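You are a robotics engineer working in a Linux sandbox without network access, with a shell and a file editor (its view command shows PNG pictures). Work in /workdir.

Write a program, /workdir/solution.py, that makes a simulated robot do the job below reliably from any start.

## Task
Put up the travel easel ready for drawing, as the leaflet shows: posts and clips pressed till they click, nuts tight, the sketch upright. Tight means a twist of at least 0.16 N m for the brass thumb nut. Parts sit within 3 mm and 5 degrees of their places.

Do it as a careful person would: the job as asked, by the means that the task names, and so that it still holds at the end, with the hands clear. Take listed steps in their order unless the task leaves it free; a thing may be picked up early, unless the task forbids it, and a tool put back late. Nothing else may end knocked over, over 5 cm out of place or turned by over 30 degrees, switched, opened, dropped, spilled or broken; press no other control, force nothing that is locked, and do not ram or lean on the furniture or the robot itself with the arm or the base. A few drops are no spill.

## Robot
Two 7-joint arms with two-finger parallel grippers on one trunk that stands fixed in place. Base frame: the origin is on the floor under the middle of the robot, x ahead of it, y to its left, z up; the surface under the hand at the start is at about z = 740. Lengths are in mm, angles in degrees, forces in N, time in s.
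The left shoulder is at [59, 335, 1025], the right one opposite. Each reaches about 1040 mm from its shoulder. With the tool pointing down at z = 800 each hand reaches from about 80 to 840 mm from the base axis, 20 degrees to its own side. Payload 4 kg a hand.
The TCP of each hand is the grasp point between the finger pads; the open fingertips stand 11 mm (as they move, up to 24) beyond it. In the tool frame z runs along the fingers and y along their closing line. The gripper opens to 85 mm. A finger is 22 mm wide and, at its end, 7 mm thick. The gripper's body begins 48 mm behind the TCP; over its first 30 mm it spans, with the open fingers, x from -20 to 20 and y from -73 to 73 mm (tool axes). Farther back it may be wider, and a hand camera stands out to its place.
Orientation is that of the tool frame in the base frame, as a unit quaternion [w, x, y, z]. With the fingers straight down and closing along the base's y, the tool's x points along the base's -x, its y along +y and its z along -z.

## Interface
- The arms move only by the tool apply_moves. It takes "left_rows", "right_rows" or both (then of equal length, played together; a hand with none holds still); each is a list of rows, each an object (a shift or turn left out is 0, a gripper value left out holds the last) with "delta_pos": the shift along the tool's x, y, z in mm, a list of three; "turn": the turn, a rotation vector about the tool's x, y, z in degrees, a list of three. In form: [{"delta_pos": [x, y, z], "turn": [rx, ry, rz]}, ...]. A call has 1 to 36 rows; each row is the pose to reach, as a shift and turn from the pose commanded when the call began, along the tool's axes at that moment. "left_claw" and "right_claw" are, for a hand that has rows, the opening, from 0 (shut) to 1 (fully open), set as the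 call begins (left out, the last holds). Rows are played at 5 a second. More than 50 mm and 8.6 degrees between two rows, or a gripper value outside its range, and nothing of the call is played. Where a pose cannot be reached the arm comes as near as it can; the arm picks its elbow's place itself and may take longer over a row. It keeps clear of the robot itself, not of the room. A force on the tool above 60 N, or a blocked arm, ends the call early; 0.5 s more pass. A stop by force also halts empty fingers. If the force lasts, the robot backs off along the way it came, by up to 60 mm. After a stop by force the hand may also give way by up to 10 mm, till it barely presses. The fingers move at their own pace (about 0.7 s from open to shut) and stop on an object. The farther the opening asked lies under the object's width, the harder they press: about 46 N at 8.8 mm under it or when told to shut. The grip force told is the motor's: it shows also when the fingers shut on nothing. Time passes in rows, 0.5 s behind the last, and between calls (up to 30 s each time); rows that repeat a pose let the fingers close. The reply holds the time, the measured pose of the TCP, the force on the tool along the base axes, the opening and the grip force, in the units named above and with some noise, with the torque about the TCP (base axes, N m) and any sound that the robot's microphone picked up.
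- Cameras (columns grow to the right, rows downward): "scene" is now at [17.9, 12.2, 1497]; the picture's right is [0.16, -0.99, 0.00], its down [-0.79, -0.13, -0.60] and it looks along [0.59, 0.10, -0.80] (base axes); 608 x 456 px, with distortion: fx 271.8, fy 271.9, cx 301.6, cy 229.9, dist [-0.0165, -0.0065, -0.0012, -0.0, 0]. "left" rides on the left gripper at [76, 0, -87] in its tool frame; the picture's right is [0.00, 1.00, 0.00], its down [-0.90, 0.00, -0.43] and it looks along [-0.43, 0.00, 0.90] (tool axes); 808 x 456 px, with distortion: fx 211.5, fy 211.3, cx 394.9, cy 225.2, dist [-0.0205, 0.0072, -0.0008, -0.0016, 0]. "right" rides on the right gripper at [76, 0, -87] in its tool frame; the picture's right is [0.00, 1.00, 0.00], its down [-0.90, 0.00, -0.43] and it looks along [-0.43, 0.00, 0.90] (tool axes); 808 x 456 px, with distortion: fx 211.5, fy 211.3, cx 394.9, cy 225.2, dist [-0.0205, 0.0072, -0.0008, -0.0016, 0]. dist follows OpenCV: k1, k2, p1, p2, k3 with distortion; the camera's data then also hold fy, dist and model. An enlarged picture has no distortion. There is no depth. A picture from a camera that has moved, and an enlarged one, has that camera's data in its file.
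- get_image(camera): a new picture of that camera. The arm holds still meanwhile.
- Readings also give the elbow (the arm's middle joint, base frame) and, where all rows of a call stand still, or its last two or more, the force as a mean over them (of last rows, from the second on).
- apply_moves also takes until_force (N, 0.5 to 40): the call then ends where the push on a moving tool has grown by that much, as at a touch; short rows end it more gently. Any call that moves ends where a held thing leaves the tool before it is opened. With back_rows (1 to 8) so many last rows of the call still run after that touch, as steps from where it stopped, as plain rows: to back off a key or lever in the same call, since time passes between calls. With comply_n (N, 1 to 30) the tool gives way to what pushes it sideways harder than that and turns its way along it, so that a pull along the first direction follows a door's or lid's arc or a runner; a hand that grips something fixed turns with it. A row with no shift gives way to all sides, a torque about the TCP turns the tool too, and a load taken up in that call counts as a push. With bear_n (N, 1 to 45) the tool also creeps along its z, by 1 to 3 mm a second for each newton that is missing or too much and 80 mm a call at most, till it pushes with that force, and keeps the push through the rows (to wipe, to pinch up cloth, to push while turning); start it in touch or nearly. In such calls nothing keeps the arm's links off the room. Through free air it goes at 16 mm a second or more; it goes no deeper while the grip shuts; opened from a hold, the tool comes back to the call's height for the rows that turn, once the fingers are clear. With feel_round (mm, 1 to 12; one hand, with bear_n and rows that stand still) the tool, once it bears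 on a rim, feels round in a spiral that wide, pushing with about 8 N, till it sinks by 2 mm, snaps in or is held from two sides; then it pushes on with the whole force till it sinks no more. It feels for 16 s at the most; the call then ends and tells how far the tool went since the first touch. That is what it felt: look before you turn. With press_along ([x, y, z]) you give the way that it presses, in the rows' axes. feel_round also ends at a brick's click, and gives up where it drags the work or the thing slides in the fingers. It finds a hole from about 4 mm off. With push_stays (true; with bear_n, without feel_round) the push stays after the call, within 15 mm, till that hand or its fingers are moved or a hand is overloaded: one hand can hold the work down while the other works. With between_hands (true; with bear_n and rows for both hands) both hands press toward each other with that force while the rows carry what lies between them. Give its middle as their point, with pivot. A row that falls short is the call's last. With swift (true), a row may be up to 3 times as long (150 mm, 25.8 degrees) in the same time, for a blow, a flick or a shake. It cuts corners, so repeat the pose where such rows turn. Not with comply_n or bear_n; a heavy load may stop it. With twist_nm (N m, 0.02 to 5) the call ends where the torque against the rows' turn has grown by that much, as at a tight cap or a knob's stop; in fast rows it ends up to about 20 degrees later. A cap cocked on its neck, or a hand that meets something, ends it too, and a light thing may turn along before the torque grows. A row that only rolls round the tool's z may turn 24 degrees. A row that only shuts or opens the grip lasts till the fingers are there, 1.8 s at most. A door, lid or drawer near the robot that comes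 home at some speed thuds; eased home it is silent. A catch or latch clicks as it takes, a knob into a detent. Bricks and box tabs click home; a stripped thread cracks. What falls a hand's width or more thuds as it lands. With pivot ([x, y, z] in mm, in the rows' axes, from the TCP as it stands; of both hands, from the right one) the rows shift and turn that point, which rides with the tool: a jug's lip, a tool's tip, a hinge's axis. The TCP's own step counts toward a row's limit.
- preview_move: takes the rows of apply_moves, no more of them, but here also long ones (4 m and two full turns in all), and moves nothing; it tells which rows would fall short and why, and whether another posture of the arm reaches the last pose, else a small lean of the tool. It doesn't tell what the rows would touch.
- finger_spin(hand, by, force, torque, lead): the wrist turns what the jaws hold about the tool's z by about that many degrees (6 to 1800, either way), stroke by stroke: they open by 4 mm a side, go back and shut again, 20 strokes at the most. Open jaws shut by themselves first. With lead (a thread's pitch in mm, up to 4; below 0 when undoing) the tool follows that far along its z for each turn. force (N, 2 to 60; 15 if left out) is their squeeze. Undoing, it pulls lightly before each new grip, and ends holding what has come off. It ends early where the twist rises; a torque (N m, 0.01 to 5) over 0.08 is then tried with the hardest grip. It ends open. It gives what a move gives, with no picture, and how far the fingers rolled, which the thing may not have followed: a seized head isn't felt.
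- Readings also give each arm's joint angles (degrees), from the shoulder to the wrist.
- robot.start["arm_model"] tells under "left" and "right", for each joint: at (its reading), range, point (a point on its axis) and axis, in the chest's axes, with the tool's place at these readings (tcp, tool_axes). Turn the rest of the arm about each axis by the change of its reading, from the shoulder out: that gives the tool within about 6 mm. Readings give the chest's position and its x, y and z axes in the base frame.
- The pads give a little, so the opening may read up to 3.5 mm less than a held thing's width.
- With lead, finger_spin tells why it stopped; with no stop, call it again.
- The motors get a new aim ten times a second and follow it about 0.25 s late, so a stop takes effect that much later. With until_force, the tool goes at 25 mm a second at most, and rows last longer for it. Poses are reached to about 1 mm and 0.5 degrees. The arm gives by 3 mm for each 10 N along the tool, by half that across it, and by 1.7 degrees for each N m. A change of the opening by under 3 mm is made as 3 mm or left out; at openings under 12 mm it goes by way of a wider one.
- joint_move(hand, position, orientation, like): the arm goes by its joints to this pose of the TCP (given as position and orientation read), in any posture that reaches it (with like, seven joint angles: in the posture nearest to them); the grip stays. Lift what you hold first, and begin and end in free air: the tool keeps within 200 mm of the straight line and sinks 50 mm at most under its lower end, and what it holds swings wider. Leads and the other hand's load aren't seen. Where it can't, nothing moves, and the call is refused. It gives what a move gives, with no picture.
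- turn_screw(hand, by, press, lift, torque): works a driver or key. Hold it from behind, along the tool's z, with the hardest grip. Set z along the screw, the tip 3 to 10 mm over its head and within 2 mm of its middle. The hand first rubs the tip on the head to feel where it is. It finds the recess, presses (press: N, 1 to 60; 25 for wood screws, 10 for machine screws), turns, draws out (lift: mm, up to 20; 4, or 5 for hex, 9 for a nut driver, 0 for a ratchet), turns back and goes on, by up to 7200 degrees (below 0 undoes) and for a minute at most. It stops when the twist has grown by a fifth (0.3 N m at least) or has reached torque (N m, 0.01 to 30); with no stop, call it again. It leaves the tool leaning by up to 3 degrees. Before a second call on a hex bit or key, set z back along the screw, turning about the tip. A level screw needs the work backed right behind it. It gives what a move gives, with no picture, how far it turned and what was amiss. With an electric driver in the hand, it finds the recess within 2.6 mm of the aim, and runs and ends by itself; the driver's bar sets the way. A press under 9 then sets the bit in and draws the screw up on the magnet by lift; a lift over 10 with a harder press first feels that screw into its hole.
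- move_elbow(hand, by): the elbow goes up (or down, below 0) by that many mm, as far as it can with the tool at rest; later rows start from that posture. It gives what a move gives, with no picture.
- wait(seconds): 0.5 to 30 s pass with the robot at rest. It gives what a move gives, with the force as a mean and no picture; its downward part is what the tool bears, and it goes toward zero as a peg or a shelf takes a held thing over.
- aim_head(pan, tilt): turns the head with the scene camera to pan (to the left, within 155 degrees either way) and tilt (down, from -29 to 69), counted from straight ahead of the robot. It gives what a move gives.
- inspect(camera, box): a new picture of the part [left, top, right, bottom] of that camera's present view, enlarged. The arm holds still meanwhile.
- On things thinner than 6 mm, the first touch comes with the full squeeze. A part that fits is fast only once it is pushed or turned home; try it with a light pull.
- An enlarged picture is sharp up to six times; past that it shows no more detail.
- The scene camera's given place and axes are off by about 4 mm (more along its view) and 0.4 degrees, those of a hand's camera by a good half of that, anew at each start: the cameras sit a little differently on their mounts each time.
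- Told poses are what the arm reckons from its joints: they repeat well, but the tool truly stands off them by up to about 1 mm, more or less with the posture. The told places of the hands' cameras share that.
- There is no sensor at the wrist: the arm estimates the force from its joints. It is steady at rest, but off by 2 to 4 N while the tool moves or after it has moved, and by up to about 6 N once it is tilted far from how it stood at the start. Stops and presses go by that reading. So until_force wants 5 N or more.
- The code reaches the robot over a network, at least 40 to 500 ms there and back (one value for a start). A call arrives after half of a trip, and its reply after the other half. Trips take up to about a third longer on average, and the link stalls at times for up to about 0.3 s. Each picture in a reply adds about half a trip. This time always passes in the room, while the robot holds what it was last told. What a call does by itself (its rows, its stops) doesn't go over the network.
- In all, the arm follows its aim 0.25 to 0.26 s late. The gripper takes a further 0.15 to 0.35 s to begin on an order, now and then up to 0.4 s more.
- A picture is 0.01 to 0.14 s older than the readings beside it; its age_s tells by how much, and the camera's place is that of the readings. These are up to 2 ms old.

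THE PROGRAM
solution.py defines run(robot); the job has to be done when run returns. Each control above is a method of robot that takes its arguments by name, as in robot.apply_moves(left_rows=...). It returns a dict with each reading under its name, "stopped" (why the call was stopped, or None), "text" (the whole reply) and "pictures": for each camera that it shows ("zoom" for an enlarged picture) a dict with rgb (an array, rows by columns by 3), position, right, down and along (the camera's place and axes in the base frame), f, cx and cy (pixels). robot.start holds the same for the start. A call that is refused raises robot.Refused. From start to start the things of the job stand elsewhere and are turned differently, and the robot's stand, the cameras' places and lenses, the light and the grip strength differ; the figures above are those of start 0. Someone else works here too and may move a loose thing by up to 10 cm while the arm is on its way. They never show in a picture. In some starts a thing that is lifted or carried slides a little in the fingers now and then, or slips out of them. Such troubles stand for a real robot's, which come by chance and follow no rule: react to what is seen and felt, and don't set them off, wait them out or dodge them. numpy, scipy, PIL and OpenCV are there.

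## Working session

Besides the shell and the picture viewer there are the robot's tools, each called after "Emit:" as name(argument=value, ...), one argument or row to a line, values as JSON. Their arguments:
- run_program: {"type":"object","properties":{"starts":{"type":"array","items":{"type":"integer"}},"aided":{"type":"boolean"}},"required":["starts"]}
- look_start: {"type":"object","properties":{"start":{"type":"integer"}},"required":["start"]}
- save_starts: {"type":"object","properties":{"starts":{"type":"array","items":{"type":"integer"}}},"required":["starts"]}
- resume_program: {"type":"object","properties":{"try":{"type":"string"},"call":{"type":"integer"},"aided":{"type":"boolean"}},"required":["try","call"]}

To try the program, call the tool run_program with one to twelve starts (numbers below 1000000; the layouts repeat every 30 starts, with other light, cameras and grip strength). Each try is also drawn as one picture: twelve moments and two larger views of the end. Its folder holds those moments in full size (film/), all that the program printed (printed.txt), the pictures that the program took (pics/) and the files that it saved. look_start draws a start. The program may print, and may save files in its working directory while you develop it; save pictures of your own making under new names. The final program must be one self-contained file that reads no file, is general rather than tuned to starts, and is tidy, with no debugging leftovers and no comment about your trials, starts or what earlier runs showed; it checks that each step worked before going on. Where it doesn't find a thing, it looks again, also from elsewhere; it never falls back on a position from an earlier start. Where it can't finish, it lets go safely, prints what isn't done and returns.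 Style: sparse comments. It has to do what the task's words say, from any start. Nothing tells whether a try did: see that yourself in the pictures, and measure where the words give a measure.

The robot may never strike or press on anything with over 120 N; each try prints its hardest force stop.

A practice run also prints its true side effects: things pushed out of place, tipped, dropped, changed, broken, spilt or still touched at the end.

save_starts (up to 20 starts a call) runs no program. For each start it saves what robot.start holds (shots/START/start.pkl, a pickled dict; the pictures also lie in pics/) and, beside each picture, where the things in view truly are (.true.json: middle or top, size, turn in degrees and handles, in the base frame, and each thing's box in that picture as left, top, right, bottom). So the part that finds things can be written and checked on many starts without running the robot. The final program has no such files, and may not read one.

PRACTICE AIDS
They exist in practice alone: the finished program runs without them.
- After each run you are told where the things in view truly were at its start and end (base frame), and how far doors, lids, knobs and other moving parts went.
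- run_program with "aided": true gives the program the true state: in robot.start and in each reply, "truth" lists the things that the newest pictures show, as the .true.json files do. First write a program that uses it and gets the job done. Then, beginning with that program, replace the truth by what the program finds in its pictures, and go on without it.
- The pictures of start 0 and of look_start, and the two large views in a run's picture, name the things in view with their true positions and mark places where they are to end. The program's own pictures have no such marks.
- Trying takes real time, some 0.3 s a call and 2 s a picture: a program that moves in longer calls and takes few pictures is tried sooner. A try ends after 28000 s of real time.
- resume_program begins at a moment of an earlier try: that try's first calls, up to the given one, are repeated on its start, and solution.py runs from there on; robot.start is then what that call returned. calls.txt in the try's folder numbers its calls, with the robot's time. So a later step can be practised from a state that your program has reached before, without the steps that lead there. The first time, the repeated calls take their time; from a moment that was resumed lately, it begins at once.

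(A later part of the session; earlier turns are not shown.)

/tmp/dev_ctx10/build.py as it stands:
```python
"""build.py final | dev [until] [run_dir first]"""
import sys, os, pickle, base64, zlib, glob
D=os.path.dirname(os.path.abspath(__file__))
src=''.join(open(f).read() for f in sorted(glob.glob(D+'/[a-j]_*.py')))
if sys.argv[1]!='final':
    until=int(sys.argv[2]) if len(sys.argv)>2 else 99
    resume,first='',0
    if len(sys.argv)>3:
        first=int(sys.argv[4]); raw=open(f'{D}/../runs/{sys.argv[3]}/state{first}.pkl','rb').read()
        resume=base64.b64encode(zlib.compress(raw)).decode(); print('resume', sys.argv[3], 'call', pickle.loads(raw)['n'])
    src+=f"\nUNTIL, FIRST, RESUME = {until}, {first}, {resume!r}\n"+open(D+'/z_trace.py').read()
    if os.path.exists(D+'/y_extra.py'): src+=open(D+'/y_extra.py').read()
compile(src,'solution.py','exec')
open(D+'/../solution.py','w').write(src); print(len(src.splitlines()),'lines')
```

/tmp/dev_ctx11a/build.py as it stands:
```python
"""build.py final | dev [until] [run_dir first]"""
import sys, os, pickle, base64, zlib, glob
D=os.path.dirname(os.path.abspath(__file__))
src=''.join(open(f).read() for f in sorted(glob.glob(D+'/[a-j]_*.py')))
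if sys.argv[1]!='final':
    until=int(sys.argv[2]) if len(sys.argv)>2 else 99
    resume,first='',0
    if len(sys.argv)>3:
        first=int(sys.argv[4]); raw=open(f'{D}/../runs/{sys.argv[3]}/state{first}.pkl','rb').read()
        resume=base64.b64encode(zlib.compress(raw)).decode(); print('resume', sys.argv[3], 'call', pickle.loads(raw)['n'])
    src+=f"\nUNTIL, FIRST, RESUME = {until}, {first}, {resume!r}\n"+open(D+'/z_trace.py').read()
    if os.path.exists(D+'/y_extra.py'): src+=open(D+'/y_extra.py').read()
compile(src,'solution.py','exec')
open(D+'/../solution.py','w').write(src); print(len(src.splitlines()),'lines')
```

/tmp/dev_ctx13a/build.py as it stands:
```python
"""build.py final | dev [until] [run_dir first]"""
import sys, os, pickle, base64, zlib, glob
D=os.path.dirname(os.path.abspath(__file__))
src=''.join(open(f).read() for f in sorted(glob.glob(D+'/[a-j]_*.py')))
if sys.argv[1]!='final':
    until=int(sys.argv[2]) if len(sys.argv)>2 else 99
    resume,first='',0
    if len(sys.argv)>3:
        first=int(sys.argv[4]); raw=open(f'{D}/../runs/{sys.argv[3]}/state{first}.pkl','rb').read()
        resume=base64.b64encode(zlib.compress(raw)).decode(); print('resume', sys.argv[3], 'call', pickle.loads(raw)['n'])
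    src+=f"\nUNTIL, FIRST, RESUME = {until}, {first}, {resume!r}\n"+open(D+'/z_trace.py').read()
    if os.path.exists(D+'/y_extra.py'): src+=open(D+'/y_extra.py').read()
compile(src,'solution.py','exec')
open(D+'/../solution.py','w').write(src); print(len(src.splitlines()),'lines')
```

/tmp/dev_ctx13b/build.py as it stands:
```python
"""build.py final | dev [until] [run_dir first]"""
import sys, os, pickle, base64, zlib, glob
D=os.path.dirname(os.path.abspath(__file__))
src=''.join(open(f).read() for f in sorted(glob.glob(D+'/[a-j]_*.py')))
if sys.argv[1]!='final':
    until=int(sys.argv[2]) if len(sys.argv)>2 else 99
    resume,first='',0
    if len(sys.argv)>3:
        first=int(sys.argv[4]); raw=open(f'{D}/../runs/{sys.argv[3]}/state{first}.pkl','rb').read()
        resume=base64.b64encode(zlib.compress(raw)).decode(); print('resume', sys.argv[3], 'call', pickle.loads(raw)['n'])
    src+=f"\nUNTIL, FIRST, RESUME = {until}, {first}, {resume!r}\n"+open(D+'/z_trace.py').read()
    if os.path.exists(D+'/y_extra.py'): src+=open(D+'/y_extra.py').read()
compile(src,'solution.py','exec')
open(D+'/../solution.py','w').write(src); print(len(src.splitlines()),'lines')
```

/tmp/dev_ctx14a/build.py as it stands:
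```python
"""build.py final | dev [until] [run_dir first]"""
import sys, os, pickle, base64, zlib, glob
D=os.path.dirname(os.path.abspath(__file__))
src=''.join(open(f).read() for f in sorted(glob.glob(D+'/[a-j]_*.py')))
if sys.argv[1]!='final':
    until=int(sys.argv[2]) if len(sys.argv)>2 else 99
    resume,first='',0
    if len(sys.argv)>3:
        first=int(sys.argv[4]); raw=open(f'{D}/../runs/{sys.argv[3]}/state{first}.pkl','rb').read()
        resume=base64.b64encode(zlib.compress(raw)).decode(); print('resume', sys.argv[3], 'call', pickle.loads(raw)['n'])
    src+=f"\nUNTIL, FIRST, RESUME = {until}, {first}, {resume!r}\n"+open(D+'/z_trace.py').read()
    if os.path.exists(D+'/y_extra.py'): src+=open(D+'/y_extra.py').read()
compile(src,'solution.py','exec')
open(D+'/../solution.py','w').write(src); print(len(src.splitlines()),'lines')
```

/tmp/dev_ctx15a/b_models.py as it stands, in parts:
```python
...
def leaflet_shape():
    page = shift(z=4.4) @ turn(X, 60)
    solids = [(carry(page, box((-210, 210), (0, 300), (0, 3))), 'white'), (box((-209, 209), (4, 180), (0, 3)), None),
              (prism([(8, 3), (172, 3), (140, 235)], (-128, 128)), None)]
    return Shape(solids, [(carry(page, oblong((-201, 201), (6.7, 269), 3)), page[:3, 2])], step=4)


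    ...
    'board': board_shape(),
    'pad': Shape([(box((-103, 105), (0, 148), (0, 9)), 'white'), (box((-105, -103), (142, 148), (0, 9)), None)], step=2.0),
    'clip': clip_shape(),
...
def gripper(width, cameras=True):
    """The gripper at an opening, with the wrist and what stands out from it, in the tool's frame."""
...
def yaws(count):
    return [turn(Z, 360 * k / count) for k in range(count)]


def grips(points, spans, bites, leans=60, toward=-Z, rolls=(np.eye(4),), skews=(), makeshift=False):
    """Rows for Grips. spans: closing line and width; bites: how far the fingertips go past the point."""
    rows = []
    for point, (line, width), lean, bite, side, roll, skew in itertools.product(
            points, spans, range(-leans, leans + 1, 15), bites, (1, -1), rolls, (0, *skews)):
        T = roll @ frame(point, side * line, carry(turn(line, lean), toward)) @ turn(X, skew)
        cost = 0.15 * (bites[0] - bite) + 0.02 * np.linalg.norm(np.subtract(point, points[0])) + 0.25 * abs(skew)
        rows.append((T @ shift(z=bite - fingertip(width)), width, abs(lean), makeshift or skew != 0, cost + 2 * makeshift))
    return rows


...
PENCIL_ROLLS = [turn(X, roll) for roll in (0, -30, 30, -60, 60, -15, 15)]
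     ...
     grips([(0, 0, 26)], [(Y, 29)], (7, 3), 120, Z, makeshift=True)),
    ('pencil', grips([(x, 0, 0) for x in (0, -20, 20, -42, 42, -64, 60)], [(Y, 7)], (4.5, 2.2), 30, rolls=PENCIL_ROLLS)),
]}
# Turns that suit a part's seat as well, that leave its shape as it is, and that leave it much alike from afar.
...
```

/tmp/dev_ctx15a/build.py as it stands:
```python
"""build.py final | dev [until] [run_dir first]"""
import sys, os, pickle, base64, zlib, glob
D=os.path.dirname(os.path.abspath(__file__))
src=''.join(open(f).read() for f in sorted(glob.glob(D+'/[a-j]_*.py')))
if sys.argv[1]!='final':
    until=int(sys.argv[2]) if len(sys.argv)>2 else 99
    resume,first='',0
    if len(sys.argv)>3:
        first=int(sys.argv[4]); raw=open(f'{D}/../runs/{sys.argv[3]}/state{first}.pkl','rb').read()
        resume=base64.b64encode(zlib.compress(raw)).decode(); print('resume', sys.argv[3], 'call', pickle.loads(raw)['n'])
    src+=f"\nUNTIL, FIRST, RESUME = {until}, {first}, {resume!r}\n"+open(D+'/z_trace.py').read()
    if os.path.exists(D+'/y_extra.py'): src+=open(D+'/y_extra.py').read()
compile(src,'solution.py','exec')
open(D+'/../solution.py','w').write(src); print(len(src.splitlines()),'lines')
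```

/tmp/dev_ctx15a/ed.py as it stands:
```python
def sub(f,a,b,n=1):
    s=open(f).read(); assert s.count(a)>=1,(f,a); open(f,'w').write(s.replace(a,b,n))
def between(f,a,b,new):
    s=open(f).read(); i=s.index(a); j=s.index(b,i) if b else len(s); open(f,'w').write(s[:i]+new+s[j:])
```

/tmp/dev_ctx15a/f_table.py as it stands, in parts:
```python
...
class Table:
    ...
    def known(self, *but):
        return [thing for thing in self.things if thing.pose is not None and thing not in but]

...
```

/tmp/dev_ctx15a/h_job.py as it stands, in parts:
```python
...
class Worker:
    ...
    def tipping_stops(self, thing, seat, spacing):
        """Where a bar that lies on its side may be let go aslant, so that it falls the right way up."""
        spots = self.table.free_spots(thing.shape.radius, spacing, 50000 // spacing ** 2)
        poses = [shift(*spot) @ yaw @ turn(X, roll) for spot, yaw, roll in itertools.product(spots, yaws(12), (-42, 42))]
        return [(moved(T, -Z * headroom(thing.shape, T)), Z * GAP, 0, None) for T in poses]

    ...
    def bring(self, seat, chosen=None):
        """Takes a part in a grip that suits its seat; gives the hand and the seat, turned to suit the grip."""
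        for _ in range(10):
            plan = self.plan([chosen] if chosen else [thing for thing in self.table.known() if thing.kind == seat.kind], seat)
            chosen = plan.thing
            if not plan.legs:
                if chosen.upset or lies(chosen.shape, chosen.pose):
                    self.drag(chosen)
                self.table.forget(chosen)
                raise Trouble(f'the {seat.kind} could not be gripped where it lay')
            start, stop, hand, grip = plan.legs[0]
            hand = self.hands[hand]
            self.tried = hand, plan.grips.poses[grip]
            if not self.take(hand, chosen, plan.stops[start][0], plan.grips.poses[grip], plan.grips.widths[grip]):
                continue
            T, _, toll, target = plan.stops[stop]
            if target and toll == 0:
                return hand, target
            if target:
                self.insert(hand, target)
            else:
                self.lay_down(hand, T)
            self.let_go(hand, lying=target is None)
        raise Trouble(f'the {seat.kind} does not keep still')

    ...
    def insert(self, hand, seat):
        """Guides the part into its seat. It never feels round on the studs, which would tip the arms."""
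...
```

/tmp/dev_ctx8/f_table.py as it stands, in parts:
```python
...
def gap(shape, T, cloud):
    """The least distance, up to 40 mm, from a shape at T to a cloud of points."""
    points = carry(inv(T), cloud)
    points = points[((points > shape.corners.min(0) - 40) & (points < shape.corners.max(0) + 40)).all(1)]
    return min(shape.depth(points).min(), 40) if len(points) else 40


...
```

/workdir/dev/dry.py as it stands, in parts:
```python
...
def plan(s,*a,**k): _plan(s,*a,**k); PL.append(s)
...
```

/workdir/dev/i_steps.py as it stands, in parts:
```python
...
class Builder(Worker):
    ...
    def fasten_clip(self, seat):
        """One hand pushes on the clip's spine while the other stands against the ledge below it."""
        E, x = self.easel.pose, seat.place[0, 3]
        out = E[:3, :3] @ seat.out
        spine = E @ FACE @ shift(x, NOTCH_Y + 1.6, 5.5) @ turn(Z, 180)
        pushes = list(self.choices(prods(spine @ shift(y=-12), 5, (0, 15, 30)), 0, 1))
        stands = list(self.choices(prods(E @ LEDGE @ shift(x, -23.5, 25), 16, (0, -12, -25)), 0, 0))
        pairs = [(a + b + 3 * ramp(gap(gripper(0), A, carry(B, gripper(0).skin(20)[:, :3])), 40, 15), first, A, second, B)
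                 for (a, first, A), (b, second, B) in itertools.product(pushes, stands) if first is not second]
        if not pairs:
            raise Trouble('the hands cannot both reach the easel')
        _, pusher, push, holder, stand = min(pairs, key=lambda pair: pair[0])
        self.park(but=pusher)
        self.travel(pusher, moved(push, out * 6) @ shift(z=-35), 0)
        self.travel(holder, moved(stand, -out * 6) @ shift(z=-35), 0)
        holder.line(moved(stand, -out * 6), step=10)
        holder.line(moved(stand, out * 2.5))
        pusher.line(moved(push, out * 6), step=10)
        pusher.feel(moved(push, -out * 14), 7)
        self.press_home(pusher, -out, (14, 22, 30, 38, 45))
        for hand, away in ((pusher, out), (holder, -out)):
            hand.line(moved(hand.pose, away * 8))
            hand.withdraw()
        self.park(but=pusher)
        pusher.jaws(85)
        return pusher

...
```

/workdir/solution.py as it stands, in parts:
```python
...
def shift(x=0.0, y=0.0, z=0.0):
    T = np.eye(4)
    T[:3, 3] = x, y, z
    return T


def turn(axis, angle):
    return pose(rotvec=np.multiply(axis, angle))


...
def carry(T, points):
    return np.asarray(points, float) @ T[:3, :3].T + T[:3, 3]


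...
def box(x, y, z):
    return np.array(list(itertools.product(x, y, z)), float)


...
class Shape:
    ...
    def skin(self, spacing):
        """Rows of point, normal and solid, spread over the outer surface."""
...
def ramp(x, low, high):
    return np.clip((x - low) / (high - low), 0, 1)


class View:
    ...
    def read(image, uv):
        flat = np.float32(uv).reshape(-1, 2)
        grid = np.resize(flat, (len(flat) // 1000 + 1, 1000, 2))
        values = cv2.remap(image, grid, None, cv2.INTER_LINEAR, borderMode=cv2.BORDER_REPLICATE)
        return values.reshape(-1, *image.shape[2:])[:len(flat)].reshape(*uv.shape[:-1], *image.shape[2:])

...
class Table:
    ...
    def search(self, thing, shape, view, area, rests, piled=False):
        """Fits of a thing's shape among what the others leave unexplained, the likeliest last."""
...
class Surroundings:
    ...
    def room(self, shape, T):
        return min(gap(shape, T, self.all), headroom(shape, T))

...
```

```bash
cd /workdir/dev; sed -n 108,271p f_table.py; cat g_plan.py d_search.py
```

```text
def best_fit(kind, shape, T, view, others, give=LEVEL, spans=None, reach=3.0):
    """The best of the fits from T and from the poses that look much like it."""
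    middle, lying = shift(*shape.middle), kind in GRIPS and lies(shape, T)
    starts = [T @ middle @ alike @ inv(middle) for alike in ALIKE.get(kind, [np.eye(4)])]
    fits = [wide_fit(shape, laid(shape, T) if lying else T, view, others, give, spans, reach=reach) for T in starts]
    return max(fits, key=lambda fit: fit.merit * (1 + 0.02 * (fit is fits[0])))


class Table:
    """The easel, the parts that are still loose and the things that they stand in."""

    def __init__(self):
        self.things = []
        for kind in KIT:
            thing = Thing(kind)
            self.things += [thing] + [Thing(rider, thing, slot) for rider, slot in RIDERS.get(kind, ())]
        self.easel = self.things[0]
        self.members = [(self.easel.shape, np.eye(4))]
        self.seen_spots, self.blanks = [], []

    def known(self, *but):
        return [thing for thing in self.things if thing.pose is not None and thing not in but]

    def others(self, *but):
        return [(thing.shape, thing.pose) for thing in self.known(*but)]

    def cloud(self, *but):
        return np.vstack([thing.cloud() for thing in self.known(*but)])

    def attach(self, thing, place):
        self.things.remove(thing)
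        self.members.append((thing.shape, place))
        self.easel.shape = Shape.union(self.members)

    def riders(self, thing):
        return [rider for rider in self.things if rider.carrier is thing]

    def forget(self, thing):
        thing = thing.carrier or thing
        thing.upset = thing.kind in GRIPS
        for member in [thing] + self.riders(thing):
            if member.pose is not None:
                member.last, member.pose = member.pose, None

    def clear(self, thing, T):
        """Whether a thing at T would be outside of all the others."""
        return all(gap(thing.shape, T, other.cloud()) > -min(3, thing.shape.size.min() / 4)
                   and gap(other.shape, other.pose, carry(T, [thing.shape.middle])) > 0 for other in self.known(thing))

    def blank(self, thing, T):
        """Whether the head was wrong before about such a thing at T."""
        return any(kind == thing.kind and np.linalg.norm(spot - carry(T, thing.shape.middle)) < 20
                   for kind, spot in self.blanks)

    def search(self, thing, shape, view, area, rests, piled=False):
        """Fits of a thing's shape among what the others leave unexplained, the likeliest last."""
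        others, part = self.others(thing), thing.kind in GRIPS
        least = 0.4 if area is AREA else 0.7
        tints = unexplained(view, others, piled, {*shape.tints, 'clutter'} - {None})
        headings = (-130, -50) if thing.kind == 'leaflet' else (0, 360)
        found = sorted((item for rest in rests for item in Search(view, tints, shape, rest).best(area, headings)
                        if item[0] > 0.3), key=lambda item: -item[0])
        if piled:
            cloud = self.cloud(thing)
            found = [(score, propped(shape, T, view.place[:3, 3], cloud)) for score, T in found[:14]]
        found = [(score, T) for score, T in found if not (area is AREA and self.blank(thing, T))
                 and (not lies(shape, T) if piled else not part or self.clear(thing, T))]
        fits, give = [], LOOSE if piled else LEVEL if part else ROUGH
        for score, T in found[:10]:
            if area is not AREA or not fits or score > fits[-1][0] - 0.75:
                spans = (8, 8, 0, 0, 0, 12) if thing.upset else (21, 21, 0, 0, 0, 8) if not part else None
                spans = spans if score > found[0][0] - 0.1 else None
                fit = best_fit(thing.kind, shape, T, view, others, give, spans, 3 + shape.radius / 40)
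                if fit.support > least and fit.score > 0.28 and (score + fit.score > 0.88 or fit.support > 0.75):
                    fits = sorted(fits + [(score + fit.score, fit)], key=lambda item: item[0])
        return [fit for _, fit in fits]

    def find(self, thing, view, area=AREA, any_way=False):
        """Looks for a thing, with what rides in it, where it last was and then all over the area."""
        riders, shape, part, fits = self.riders(thing), thing.shape, thing.kind in GRIPS, []
        if riders:
            shape = Shape.union([(shape, np.eye(4))] + [(rider.shape, rider.slot) for rider in riders])
        if thing.last is not None and not any_way and not (area is AREA and self.blank(thing, thing.last)):
            fit = wide_fit(shape, thing.last, view, self.others(), LEVEL if part else ROUGH, (8, 8, 0, 0, 0, 5))
            if fit.good and fit.score > 0.28 and (area is AREA or fit.support > 0.7):
                fits = [fit]
        for piled in (False, True)[:1 + any_way]:
            rests = distinct_rests(thing.kind) if any_way else [usual_rest(thing.kind)]
            fits = fits or self.search(thing, shape, view, area, rests, piled)
        if fits:
            T = fits[-1].pose
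            thing.pose = T if part else frame(np.r_[T[:2, 3], TABLE], np.cross(Z, T[:3, 0]), Z)
            thing.upset |= any_way
            self.seen_spots += [] if thing.upset else [thing.middle[:2]]
            for rider in riders:
                rider.pose = thing.pose @ rider.slot
            for rider in riders:
                rider.pose = best_fit(rider.kind, rider.shape, rider.pose, view, self.others(rider), reach=2).pose

    def shows(self, view, thing):
        points = carry(thing.pose, thing.shape.edges[::10, :3])
        return view.seen(points, [(shape, T, 1) for shape, T in self.others(thing)]).mean() > 0.6

    def measure(self, thing, view):
        """Fits a thing in a close view; forgets it and gives false if it is not there."""
        shape, others = thing.shape, self.others(thing, thing.carrier)
        starts = [(thing.pose, NEARLY_LEVEL if thing is self.easel or lies(shape, thing.pose) else STOWED)]
        if thing.upset and not lies(shape, thing.pose):
            T = propped(shape, thing.pose, view.place[:3, 3], self.cloud(thing))
            starts += [(thing.pose, LOOSE), (T, NEARLY_LEVEL if lies(shape, T) else STOWED)]
        spans = (21, 21, 0, 0, 0, 2 if thing is self.easel else 10)
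        fits = [(best_fit(thing.kind, shape, T, view, others, give, spans), give) for T, give in starts]
        if thing.upset:
            area, rests = np.add.outer(thing.middle[:2], (-50, 50)), distinct_rests(thing.kind)
            fits += [(rival, NEARLY_LEVEL) for rival in self.search(thing, shape, view, area, rests)]
            rests = [moved(rest, Z * headroom(shape, thing.pose)) for rest in rests]
            fits += [(rival, LOOSE) for rival in self.search(thing, shape, view, area, rests, True)]

        def odds(fit, give):
            astray = np.linalg.norm(carry(fit.pose, shape.middle) - thing.middle) / shape.radius
            return fit.good * fit.evidence * fit.tint ** 0.5 * ODDS[give] / (1 + 0.2 * astray ** 2)

        fit, give = max(fits, key=lambda item: odds(*item))
        if fit.good:
            thing.pose = laid(shape, fit.pose) if give is NEARLY_LEVEL else fit.pose
        else:
            self.blanks.append((thing.kind, thing.middle))
            self.forget(thing)
        return fit.good

    def review(self, view):
        """Forgets the things that the view shows to be gone."""
        for thing in self.known():
            if thing.pose is not None and thing.kind not in FITTINGS and self.shows(view, thing):
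                fit = Fit(thing.shape, thing.pose, view, self.others(thing), LEVEL, reach=3)
                if fit.score < 0.28 or fit.support < 0.4:
                    self.forget(thing)

    def find_lost(self, view, area=AREA):
        for any_way in (False, True):
            for thing in self.things:
                if thing.pose is None and thing.carrier is None and (thing.kind in GRIPS or not any_way):
                    self.find(thing, view, area, any_way)

    def lacks(self, kind=None):
        """The things that have not been found: all of them, or those needed to fit a part of this kind."""
        lost = [thing for thing in self.things if thing.pose is None]
        at_hand = any(thing.kind == kind for thing in self.known())
        return [thing for thing in lost if kind is None or thing is self.easel or thing.kind == kind and not at_hand]

    def free_spots(self, radius, spacing, count):
        """Spots with room round them between the things, spread over the table's middle."""
        cloud = cKDTree(self.cloud()[::5, :2])
        hull = ConvexHull(self.seen_spots).equations
        spots = box(range(260, 720, 15), range(-380, 400, 15), (TABLE,))
        spots = spots[(spots[:, :2] @ hull[:, :2].T + hull[:, 2]).max(1) < 0]
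        room = cloud.query(spots[:, :2])[0]
        merit = np.minimum(room, radius + 50) - 0.1 * np.hypot(spots[:, 0] - 450, spots[:, 1])
        chosen = []
        for k in np.argsort(-merit):
            if room[k] > 25 and len(chosen) < count and all(np.linalg.norm(spots[k] - spot) > spacing for spot in chosen):
                chosen.append(spots[k])
        return chosen


# ---------------------------------------------------------------- choosing grips and ways

GAP, SEATED = 14.0, 2.8
# These parts slide home by themselves when they are let go this far short of their seats.
SLIDING = {'ledge': 20.0, 'nut': SEATED, 'board': 8.0, 'pad': 8.0}


class Seat:
    """A place for a part on the easel.

    The part goes in by depth, against the direction out, and is let go at the pose release.
    Where the hand has more to do after that, it must also reach its grip on the pose sequel.
    """

    def __init__(self, name, kind, place, depth, out=None, release=None, sequel=None):
        self.name, self.kind, self.place, self.depth, self.sequel = name, kind, place, depth, sequel
        self.out = place[:3, 2] if out is None else out
        self.release = place if release is None else release

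    def turned(self, T):
        return Seat(self.name, self.kind, self.place @ T, self.depth, self.out, self.release @ T, self.sequel)


POSTS = [Seat(f'the {side} {kind}', kind, shift(x, y, DECK), 16)
         for kind, y in (('tall post', POST_Y), ('short post', -POST_Y))
         for side, x in (('left', -POST_X), ('right', POST_X))]


def steady(kind, rest):
    """Whether a part may be left lying so between two grips."""
    up = rest[2, :3]
    if 'post' in kind:
        return abs(up[2]) < 0.5
    if kind == 'clip':
        return abs(up[0]) < 0.5 and up[1] > -0.5
    return up[2] > 0.99 and kind not in SHEETS or kind == 'nut' and up[0] > 0.94


class Surroundings:
    """The room that a hand has while it handles a thing."""

    def __init__(self, table, thing=None):
        sure = [other for other in table.known(thing) if other is table.easel or thing and other is thing.carrier]
        self.sure, self.rough = (np.vstack([np.zeros((1, 3))] + [other.cloud() for other in group])
                                 for group in (sure, table.known(thing, *sure)))
        self.all = np.vstack([self.sure, self.rough])

    def room(self, shape, T):
        return min(gap(shape, T, self.all), headroom(shape, T))

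    def opening(self, T, width):
        """How far the hand opens at T: fully, for the camera's sake, if there is room."""
        return 85 if self.room(gripper(85), T) > 10 else width + SPARE

    def grip_cost(self, T, width):
        """What it costs to close on something at T; infinite where the hand would hit something."""
        shape = gripper(round(width + SPARE))
        T = T @ shift(z=fingertip(width) - fingertip(width + SPARE))
        if headroom(shape, T) < 1.2 or gap(shape, T, self.sure) < 0.8:
            return np.inf
        above = T @ shift(z=-HOVER)
        near = min(gap(shape, T, self.rough), self.room(shape, above))
        return np.inf if near < 1.5 else 5 * ramp(near, 10, 1.5) ** 2 + 3 * (self.opening(above, width) < 85)


def pose_cost(hand, T, lift):
    """What the arm's reach and the camera's view cost at tool poses, hovering and lifted too."""
    lifted = T.copy()
    lifted[..., :3, 3] += lift
    strain = np.maximum.reduce([hand.strain(T), hand.strain(T @ shift(z=-HOVER)), hand.strain(lifted)])
    tilt, slant = angle(T[..., :3, 2], -Z), angle(T[..., :3, :3] @ MOUNT[:3, 2], -Z)
    return np.where(tilt > 66, np.inf, strain + (tilt / 55) ** 2 + 2.5 * ramp(slant, 45, 80) ** 2)


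class Plan:
    """The cheapest chain of grips that takes a thing to a goal, set down on the way if need be.

    Stops are (pose, lift, toll, seat); the starts have an infinite toll, the goals have none. Room is
    checked only for the grips that a chain uses, and the search is repeated till a whole chain has passed.
    """

    def __init__(self, hands, table, thing, stops, failed):
        self.thing, self.grips = thing, GRIPS[thing.kind]
        self.around = Surroundings(table, thing)
        twins = TWINS[thing.kind] if thing.upset and thing.kind in TWINS else [np.eye(4)]
        self.stops = [(thing.pose @ twin, Z * 35, np.inf, None) for twin in twins] + stops
        self.tolls = np.array([toll for _, _, toll, _ in self.stops])
        self.costs = np.full((len(self.stops), len(hands), len(self.grips.poses)), np.inf, np.float32)
        sights = inv(self.grips.poses @ MOUNT)[:, 1:3] @ np.c_[thing.shape.corners, np.ones(len(thing.shape.corners))].T
        for costs, (T, lift, toll, seat) in zip(self.costs, self.stops):
            tools = T @ self.grips.poses
            free = headroom(gripper(round(self.grips.widths.max())), tools) > 1.2
            free &= ~self.grips.makeshift | (seat is None)
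            if thing.kind == 'nut' and toll == 0:
                free &= self.grips.leans == 0
            for k, hand in enumerate(hands):
                costs[k, free] = pose_cost(hand, tools[free], lift)
                if seat and seat.sequel is not None:
                    costs[k] += hand.strain(table.easel.pose @ seat.sequel @ self.grips.poses)
        for hand, grip in failed:
            self.costs[:, hands.index(hand)] += 1.5 * (np.abs(self.grips.poses - grip)[:, :3, :3].max((1, 2)) < 0.1)
        self.costs += self.grips.costs / 2 + 0.8 * (sights.sum(1).min(1) < 0)
        self.checked = set()
        self.cost, self.legs = self.cheapest()
        while not all([self.passes(stop, grip) for *ends, _, grip in self.legs for stop in ends]):
            self.cost, self.legs = self.cheapest()

    def cheapest(self):
        costs = self.costs.reshape(len(self.stops), -1)
        to_go, rounds = np.where(self.tolls == 0, 0, np.inf), []
        for _ in range(4):
            setting = costs + np.float32(to_go + self.tolls)[:, None]
            taking = costs + setting.min(0)
            rounds.append((taking, setting))
            to_go = np.where(self.tolls == 0, 0, taking.min(1))
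        stop, legs = to_go[np.isinf(self.tolls)].argmin(), []
        cost = to_go[stop]
        while self.tolls[stop] > 0 and np.isfinite(cost):
            taking, setting = rounds.pop()
            option = taking[stop].argmin()
            legs.append((stop, setting[:, option].argmin(), *divmod(option, len(self.grips.poses))))
            stop = legs[-1][1]
        return cost, legs

    def room_cost(self, stop, grip):
        return self.around.grip_cost(self.stops[stop][0] @ self.grips.poses[grip], self.grips.widths[grip])

    def passes(self, stop, grip):
        """Whether a grip has all the room it wants; if not, the stop's grips are costed for room, once."""
        T, _, toll, seat = self.stops[stop]
        if seat is None and np.isfinite(toll) and gap(self.thing.shape, T, self.around.all) < 20:
            self.costs[stop] = np.inf
        elif stop in self.checked or self.room_cost(stop, grip) == 0:
            return True
        self.checked.add(stop)
        for other in np.flatnonzero(np.isfinite(self.costs[stop]).any(0)):
            self.costs[stop, :, other] += self.room_cost(stop, other)
        return False


def ways(hand, goal, around, width, floor):
    """Paths to a goal that keep the hand and its load clear and above a floor, the lowest first."""
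    start, shapes = hand.pose, [(gripper(round(width)), np.eye(4))]
    if hand.thing:
        shapes.append((hand.thing.shape, hand.held))
    for level in np.arange(min(start[2, 3], goal[2, 3]), 1200, 22):
        up, over = (hand.within_reach(moved(T, Z * max(level - T[2, 3], 0))) for T in (start, goal))
        options = []
        for laps in (0, 1, -1):
            across = [hand.within_reach(T, 14) for T in blend(up, over, 40, laps=laps)[:-1]] + [over]
            rolls = np.unwrap(hand.posture(np.array([start] + across))[3], period=360)
            rolls += 360 * round((hand.reading('joint angles')[6] - rolls[0]) / 360)
            options.append((abs(rolls[-1]), across))
        across = min(options, key=lambda option: option[0])[1]
        checks = [T for A, B in zip([up] + across, across) for T in blend(A, B, 22, 5)]
        if all(headroom(shape, T @ held) > floor and around.room(shape, T @ held) > 18
               for T in checks for shape, held in shapes):
            yield [T for A, B in zip([start, up] + across, [up] + across + [goal]) for T in blend(A, B, 42, 8.3)
                   if max(apart(A, B)) > 0.3] + [goal]


def paint(canvas, outlines, value=1):
    for points in outlines:
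        hull = cv2.convexHull(np.float32(np.clip(points, -1e4, 1e4)))
        cv2.fillConvexPoly(canvas, np.int32(hull * 8), value, shift=3)


def unexplained(view, things, piled, names):
    """The named tints of a view, less what the known things cover; where things may be piled, less only their own."""
    covers = collections.defaultdict(lambda: np.zeros(view.image.shape[:2], np.uint8))
    for k, (shape, T, *_) in enumerate([*things, *view.blockers]):
        for solid, tint in zip(shape.solids, shape.tints):
            uv, depth = view.project(carry(T, solid))
            if depth.min() > 5:
                paint(covers[tint if piled and k < len(things) else None], [uv])
                paint(covers['clutter'], [uv])
    return {name: view.tints[name] * (1 - cv2.dilate(covers[name] | covers[None], np.ones((3, 3)))) for name in names}


class Search:
    """Slides and turns the outline of a shape, lying as in rest, over the tints of a view."""

    def __init__(self, view, tints, shape, rest):
        self.view, self.tints, self.shape, self.rest = view, tints, shape, rest
        self.names = sorted(set(shape.tints) - {None})
        self.foreign = 'white' if self.names == ['white'] else 'clutter'
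        corners = carry(rest, shape.corners)
        self.height, self.width = np.ptp(corners[:, 2]), np.hypot(*corners[:, :2].T).max()
        self.level = TABLE + corners[:, 2].min() + self.height / 2

    def stencil(self, T, origin, pixel, half):
        """Weights on the level through origin: for each tint inside the outline, for clutter round it."""
        eye = self.view.place[:3, 3]
        rays = [carry(T, solid) - eye for solid in self.shape.solids]
        labels = np.zeros((2 * half + 1, 2 * half + 1), np.uint8)
        for k in np.argsort([-np.linalg.norm(r.sum(0)) / len(r) for r in rays]):
            shadow = eye + rays[k] * (origin[2] - eye[2]) / rays[k][:, 2:] - origin
            tint = self.shape.tints[k]
            paint(labels, [shadow[:, :2] / pixel + half], self.names.index(tint) + 1 if tint else 9)
        layers = [np.float32(labels == k + 1) for k in range(len(self.names))]
        area = max(sum(layer.sum() for layer in layers), 1)
        ring = np.float32(cv2.dilate(labels, np.ones((5, 5))) > 0) - (labels > 0)
        return [layer / area for layer in layers] + [ring * -0.7 / max(ring.sum(), 1)]

    def scan(self, x, y, cell, pixel, yaws):
        """The peaks (score, x, y, yaw) within cell pixels of a spot."""
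        origin, eye = np.array([x, y, self.level]), self.view.place[:3, 3]
        slant = min(np.hypot(*(origin - eye)[:2]) / max(eye[2] - self.level, 1), 2)
        half = int((self.width * 1.15 + self.height * slant / 1.6) / pixel) + 3
        steps = np.arange(-cell - half, cell + half + 1) * pixel
        uv = np.float32(self.view.project(origin + np.dstack(np.meshgrid(steps, steps, 0)))[0])
        maps = [cv2.remap(self.tints[name], uv, None, cv2.INTER_LINEAR) for name in self.names + [self.foreign]]
        best, best_yaw = np.zeros((2, 2 * cell + 1, 2 * cell + 1))
        for yaw in yaws:
            weights = self.stencil(pose((x, y, TABLE), Z * yaw) @ self.rest, origin, pixel, half)
            if any(w.sum() > 0.15 and m.sum() < 0.25 * np.count_nonzero(w) for m, w in zip(maps, weights)):
                break
            score = sum(cv2.matchTemplate(m, w, cv2.TM_CCORR) for m, w in zip(maps, weights))
            best_yaw[score > best] = yaw
            best = np.maximum(best, score)
        return [(best[r, c], x + (c - cell) * pixel, y + (r - cell) * pixel, best_yaw[r, c])
                for r, c in np.argwhere((best > 0.1) & (best == cv2.dilate(best, np.ones((7, 7)))))]

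    def best(self, area, headings=(0, 360), count=8):
        """The likeliest poses, with their scores, in an area given by its x and y limits."""
        pixel = np.clip(self.shape.radius / 20, 2.2, 10)
        cell = int(np.clip(9000 / self.height, 16 * pixel + 70, 300) / pixel / 2)
        yaw_step = 120 * pixel / self.width
        yaws = np.arange(*headings, yaw_step)
        spots = itertools.product(*(np.arange(low, high, 2 * cell * pixel) + cell * pixel for low, high in area))
        peaks = sorted((peak for x, y in spots for peak in self.scan(x, y, cell, pixel, yaws)
                        if np.hypot(*peak[1:3]) < REACH), reverse=True)
        found = []
        for _, x, y, yaw in peaks[:count + 2]:
            finer = self.scan(x, y, 9, pixel / 2.5, yaw + np.linspace(-1, 1, 9) * yaw_step)
            found += sorted(finer)[-1:]
        return [(score, pose((x, y, TABLE), Z * yaw) @ self.rest) for score, x, y, yaw in sorted(found)[::-1][:count]]
```

```bash
cd /workdir/dev; python build.py final; cp ../solution.py /tmp/final_v1.py; (python -m pyflakes ../solution.py || true) 2>&1 | head; python - <<'EOF'
import ast,re,collections
src=open('/workdir/solution.py').read(); t=ast.parse(src)
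defs=[n.name for n in ast.walk(t) if isinstance(n,(ast.FunctionDef,ast.ClassDef))]
for n in t.body:
    if isinstance(n,ast.Assign):
        for x in n.targets:
            defs+= [e.id for e in ast.walk(x) if isinstance(e,ast.Name)]
    if isinstance(n,(ast.Import,ast.ImportFrom)): defs+=[a.name for a in n.names]
print('used once only:',[d for d in defs if len(re.findall(r'\b'+d+r'\b',src))<2])
print('max line',max(map(len,src.splitlines())), 'lines>120:',sum(len(l)>120 for l in src.splitlines()))
for i,l in enumerate(src.splitlines(),1):
    if re.search(r'\bopen\(|pickle|print\(|truth|sleep|#',l): print(i,l[:150])
print([ (i,len(l)) for i,l in enumerate(src.splitlines(),1) if len(l)>120])
EOF
```

```text
2087 lines
python3.13: No module named pyflakes
used once only: ['fit_post', 'fasten_post', 'fit_nut', 'fasten_nut', 'fit_clip', 'fasten_clip', 'fit_pencil', 'numpy']
max line 126 lines>120: 7
27 # ---------------------------------------------------------------- poses (4 x 4 matrices)
107 # ---------------------------------------------------------------- solid models
243 # ---------------------------------------------------------------- the parts
244 # The easel's frame lies on the table between the four sockets: x to the right, y to the back.
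255 LEDGE = STUDS @ shift(y=-1)  # it slides down the slope by the play of its holes
415 # ---------------------------------------------------------------- how the parts are held
484 # Turns that suit a part's seat as well, that leave its shape as it is, and that leave it much alike from afar.
493 # ---------------------------------------------------------------- seeing
830 # ---------------------------------------------------------------- the arms
1029 # ---------------------------------------------------------------- what is on the table
1300 # ---------------------------------------------------------------- choosing grips and ways
1303 # These parts slide home by themselves when they are let go this far short of their seats.
1461 # ---------------------------------------------------------------- handling
1817 # ---------------------------------------------------------------- the leaflet's steps
2073                 print(f'{seat.name}: {trouble}')
2087     print(f'Not done: {missing}.' if missing else 'The easel is ready.')
[(352, 123), (431, 123), (482, 121), (1295, 122), (1622, 121), (1643, 126), (1984, 122)]
```

```bash
cd /workdir/dev; for n in 352 431 482 1295 1622 1643 1984; do sed -n ${n}p ../solution.py; done; cat > /tmp/e3.py <<'EOF'
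import sys; sys.path.insert(0,'/workdir/dev')
from ed import *
sub('b_models.py', "'white'), (box((-105, -103), (142, 148), (0, 9)), None)], step=2.0),", "'white'),\n                  (box((-105, -103), (142, 148), (0, 9)), None)], step=2.0),")
sub('b_models.py', "width, abs(lean), makeshift or skew != 0, cost + 2 * makeshift))", "width, abs(lean),\n                     makeshift or skew != 0, cost + 2 * makeshift))")
sub('b_models.py', "[(Y, 7)], (4.5, 2.2), 30, rolls=PENCIL_ROLLS)),", "[(Y, 7)], (4.5, 2.2), 30,\n                     rolls=PENCIL_ROLLS)),")
sub('f_table.py', "if room[k] > 25 and len(chosen) < count and all(np.linalg.norm(spots[k] - spot) > spacing for spot in chosen):", "if room[k] > 25 and len(chosen) < count and all(np.linalg.norm(spots[k] - at) > spacing for at in chosen):")
sub('h_job.py', "poses = [shift(*spot) @ yaw @ turn(X, roll) for spot, yaw, roll in itertools.product(spots, yaws(12), (-42, 42))]", "poses = [shift(*spot) @ yaw @ turn(X, roll)\n                 for spot, yaw, roll in itertools.product(spots, yaws(12), (-42, 42))]")
sub('h_job.py', "            plan = self.plan([chosen] if chosen else [thing for thing in self.table.known() if thing.kind == seat.kind], seat)", "            things = [chosen] if chosen else [thing for thing in self.table.known() if thing.kind == seat.kind]\n            plan = self.plan(things, seat)")
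sub('i_steps.py', "        pairs = [(a + b + 3 * ramp(gap(gripper(0), A, carry(B, gripper(0).skin(20)[:, :3])), 40, 15), first, A, second, B)", "        skin = gripper(0).skin(20)[:, :3]\n        pairs = [(a + b + 3 * ramp(gap(gripper(0), A, carry(B, skin)), 40, 15), first, A, second, B)")
EOF
python /tmp/e3.py; python build.py dev; timeout 300 python dry.py 028_start120; python build.py final; awk 'length>120' ../solution.py | wc -l; cp ../solution.py /tmp/final_v1.py; cd /workdir; python -c "
import time; t=time.time(); import solution; print('import', round(time.time()-t,1))"; rm -rf /workdir/__pycache__
```

```text
    'pad': Shape([(box((-103, 105), (0, 148), (0, 9)), 'white'), (box((-105, -103), (142, 148), (0, 9)), None)], step=2.0),
        rows.append((T @ shift(z=bite - fingertip(width)), width, abs(lean), makeshift or skew != 0, cost + 2 * makeshift))
    ('pencil', grips([(x, 0, 0) for x in (0, -20, 20, -42, 42, -64, 60)], [(Y, 7)], (4.5, 2.2), 30, rolls=PENCIL_ROLLS)),
            if room[k] > 25 and len(chosen) < count and all(np.linalg.norm(spots[k] - spot) > spacing for spot in chosen):
        poses = [shift(*spot) @ yaw @ turn(X, roll) for spot, yaw, roll in itertools.product(spots, yaws(12), (-42, 42))]
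            plan = self.plan([chosen] if chosen else [thing for thing in self.table.known() if thing.kind == seat.kind], seat)
        pairs = [(a + b + 3 * ramp(gap(gripper(0), A, carry(B, gripper(0).skin(20)[:, :3])), 40, 15), first, A, second, B)
2243 lines
028_start120 1 0 3 4 1 1 0 2 1 0 3 1 7' 7' 0 0 0 | j [ 79  86  80 123  95 104 128] minJ2 11 jm 4 short 0 21s 
2093 lines
0
import 1.9
```

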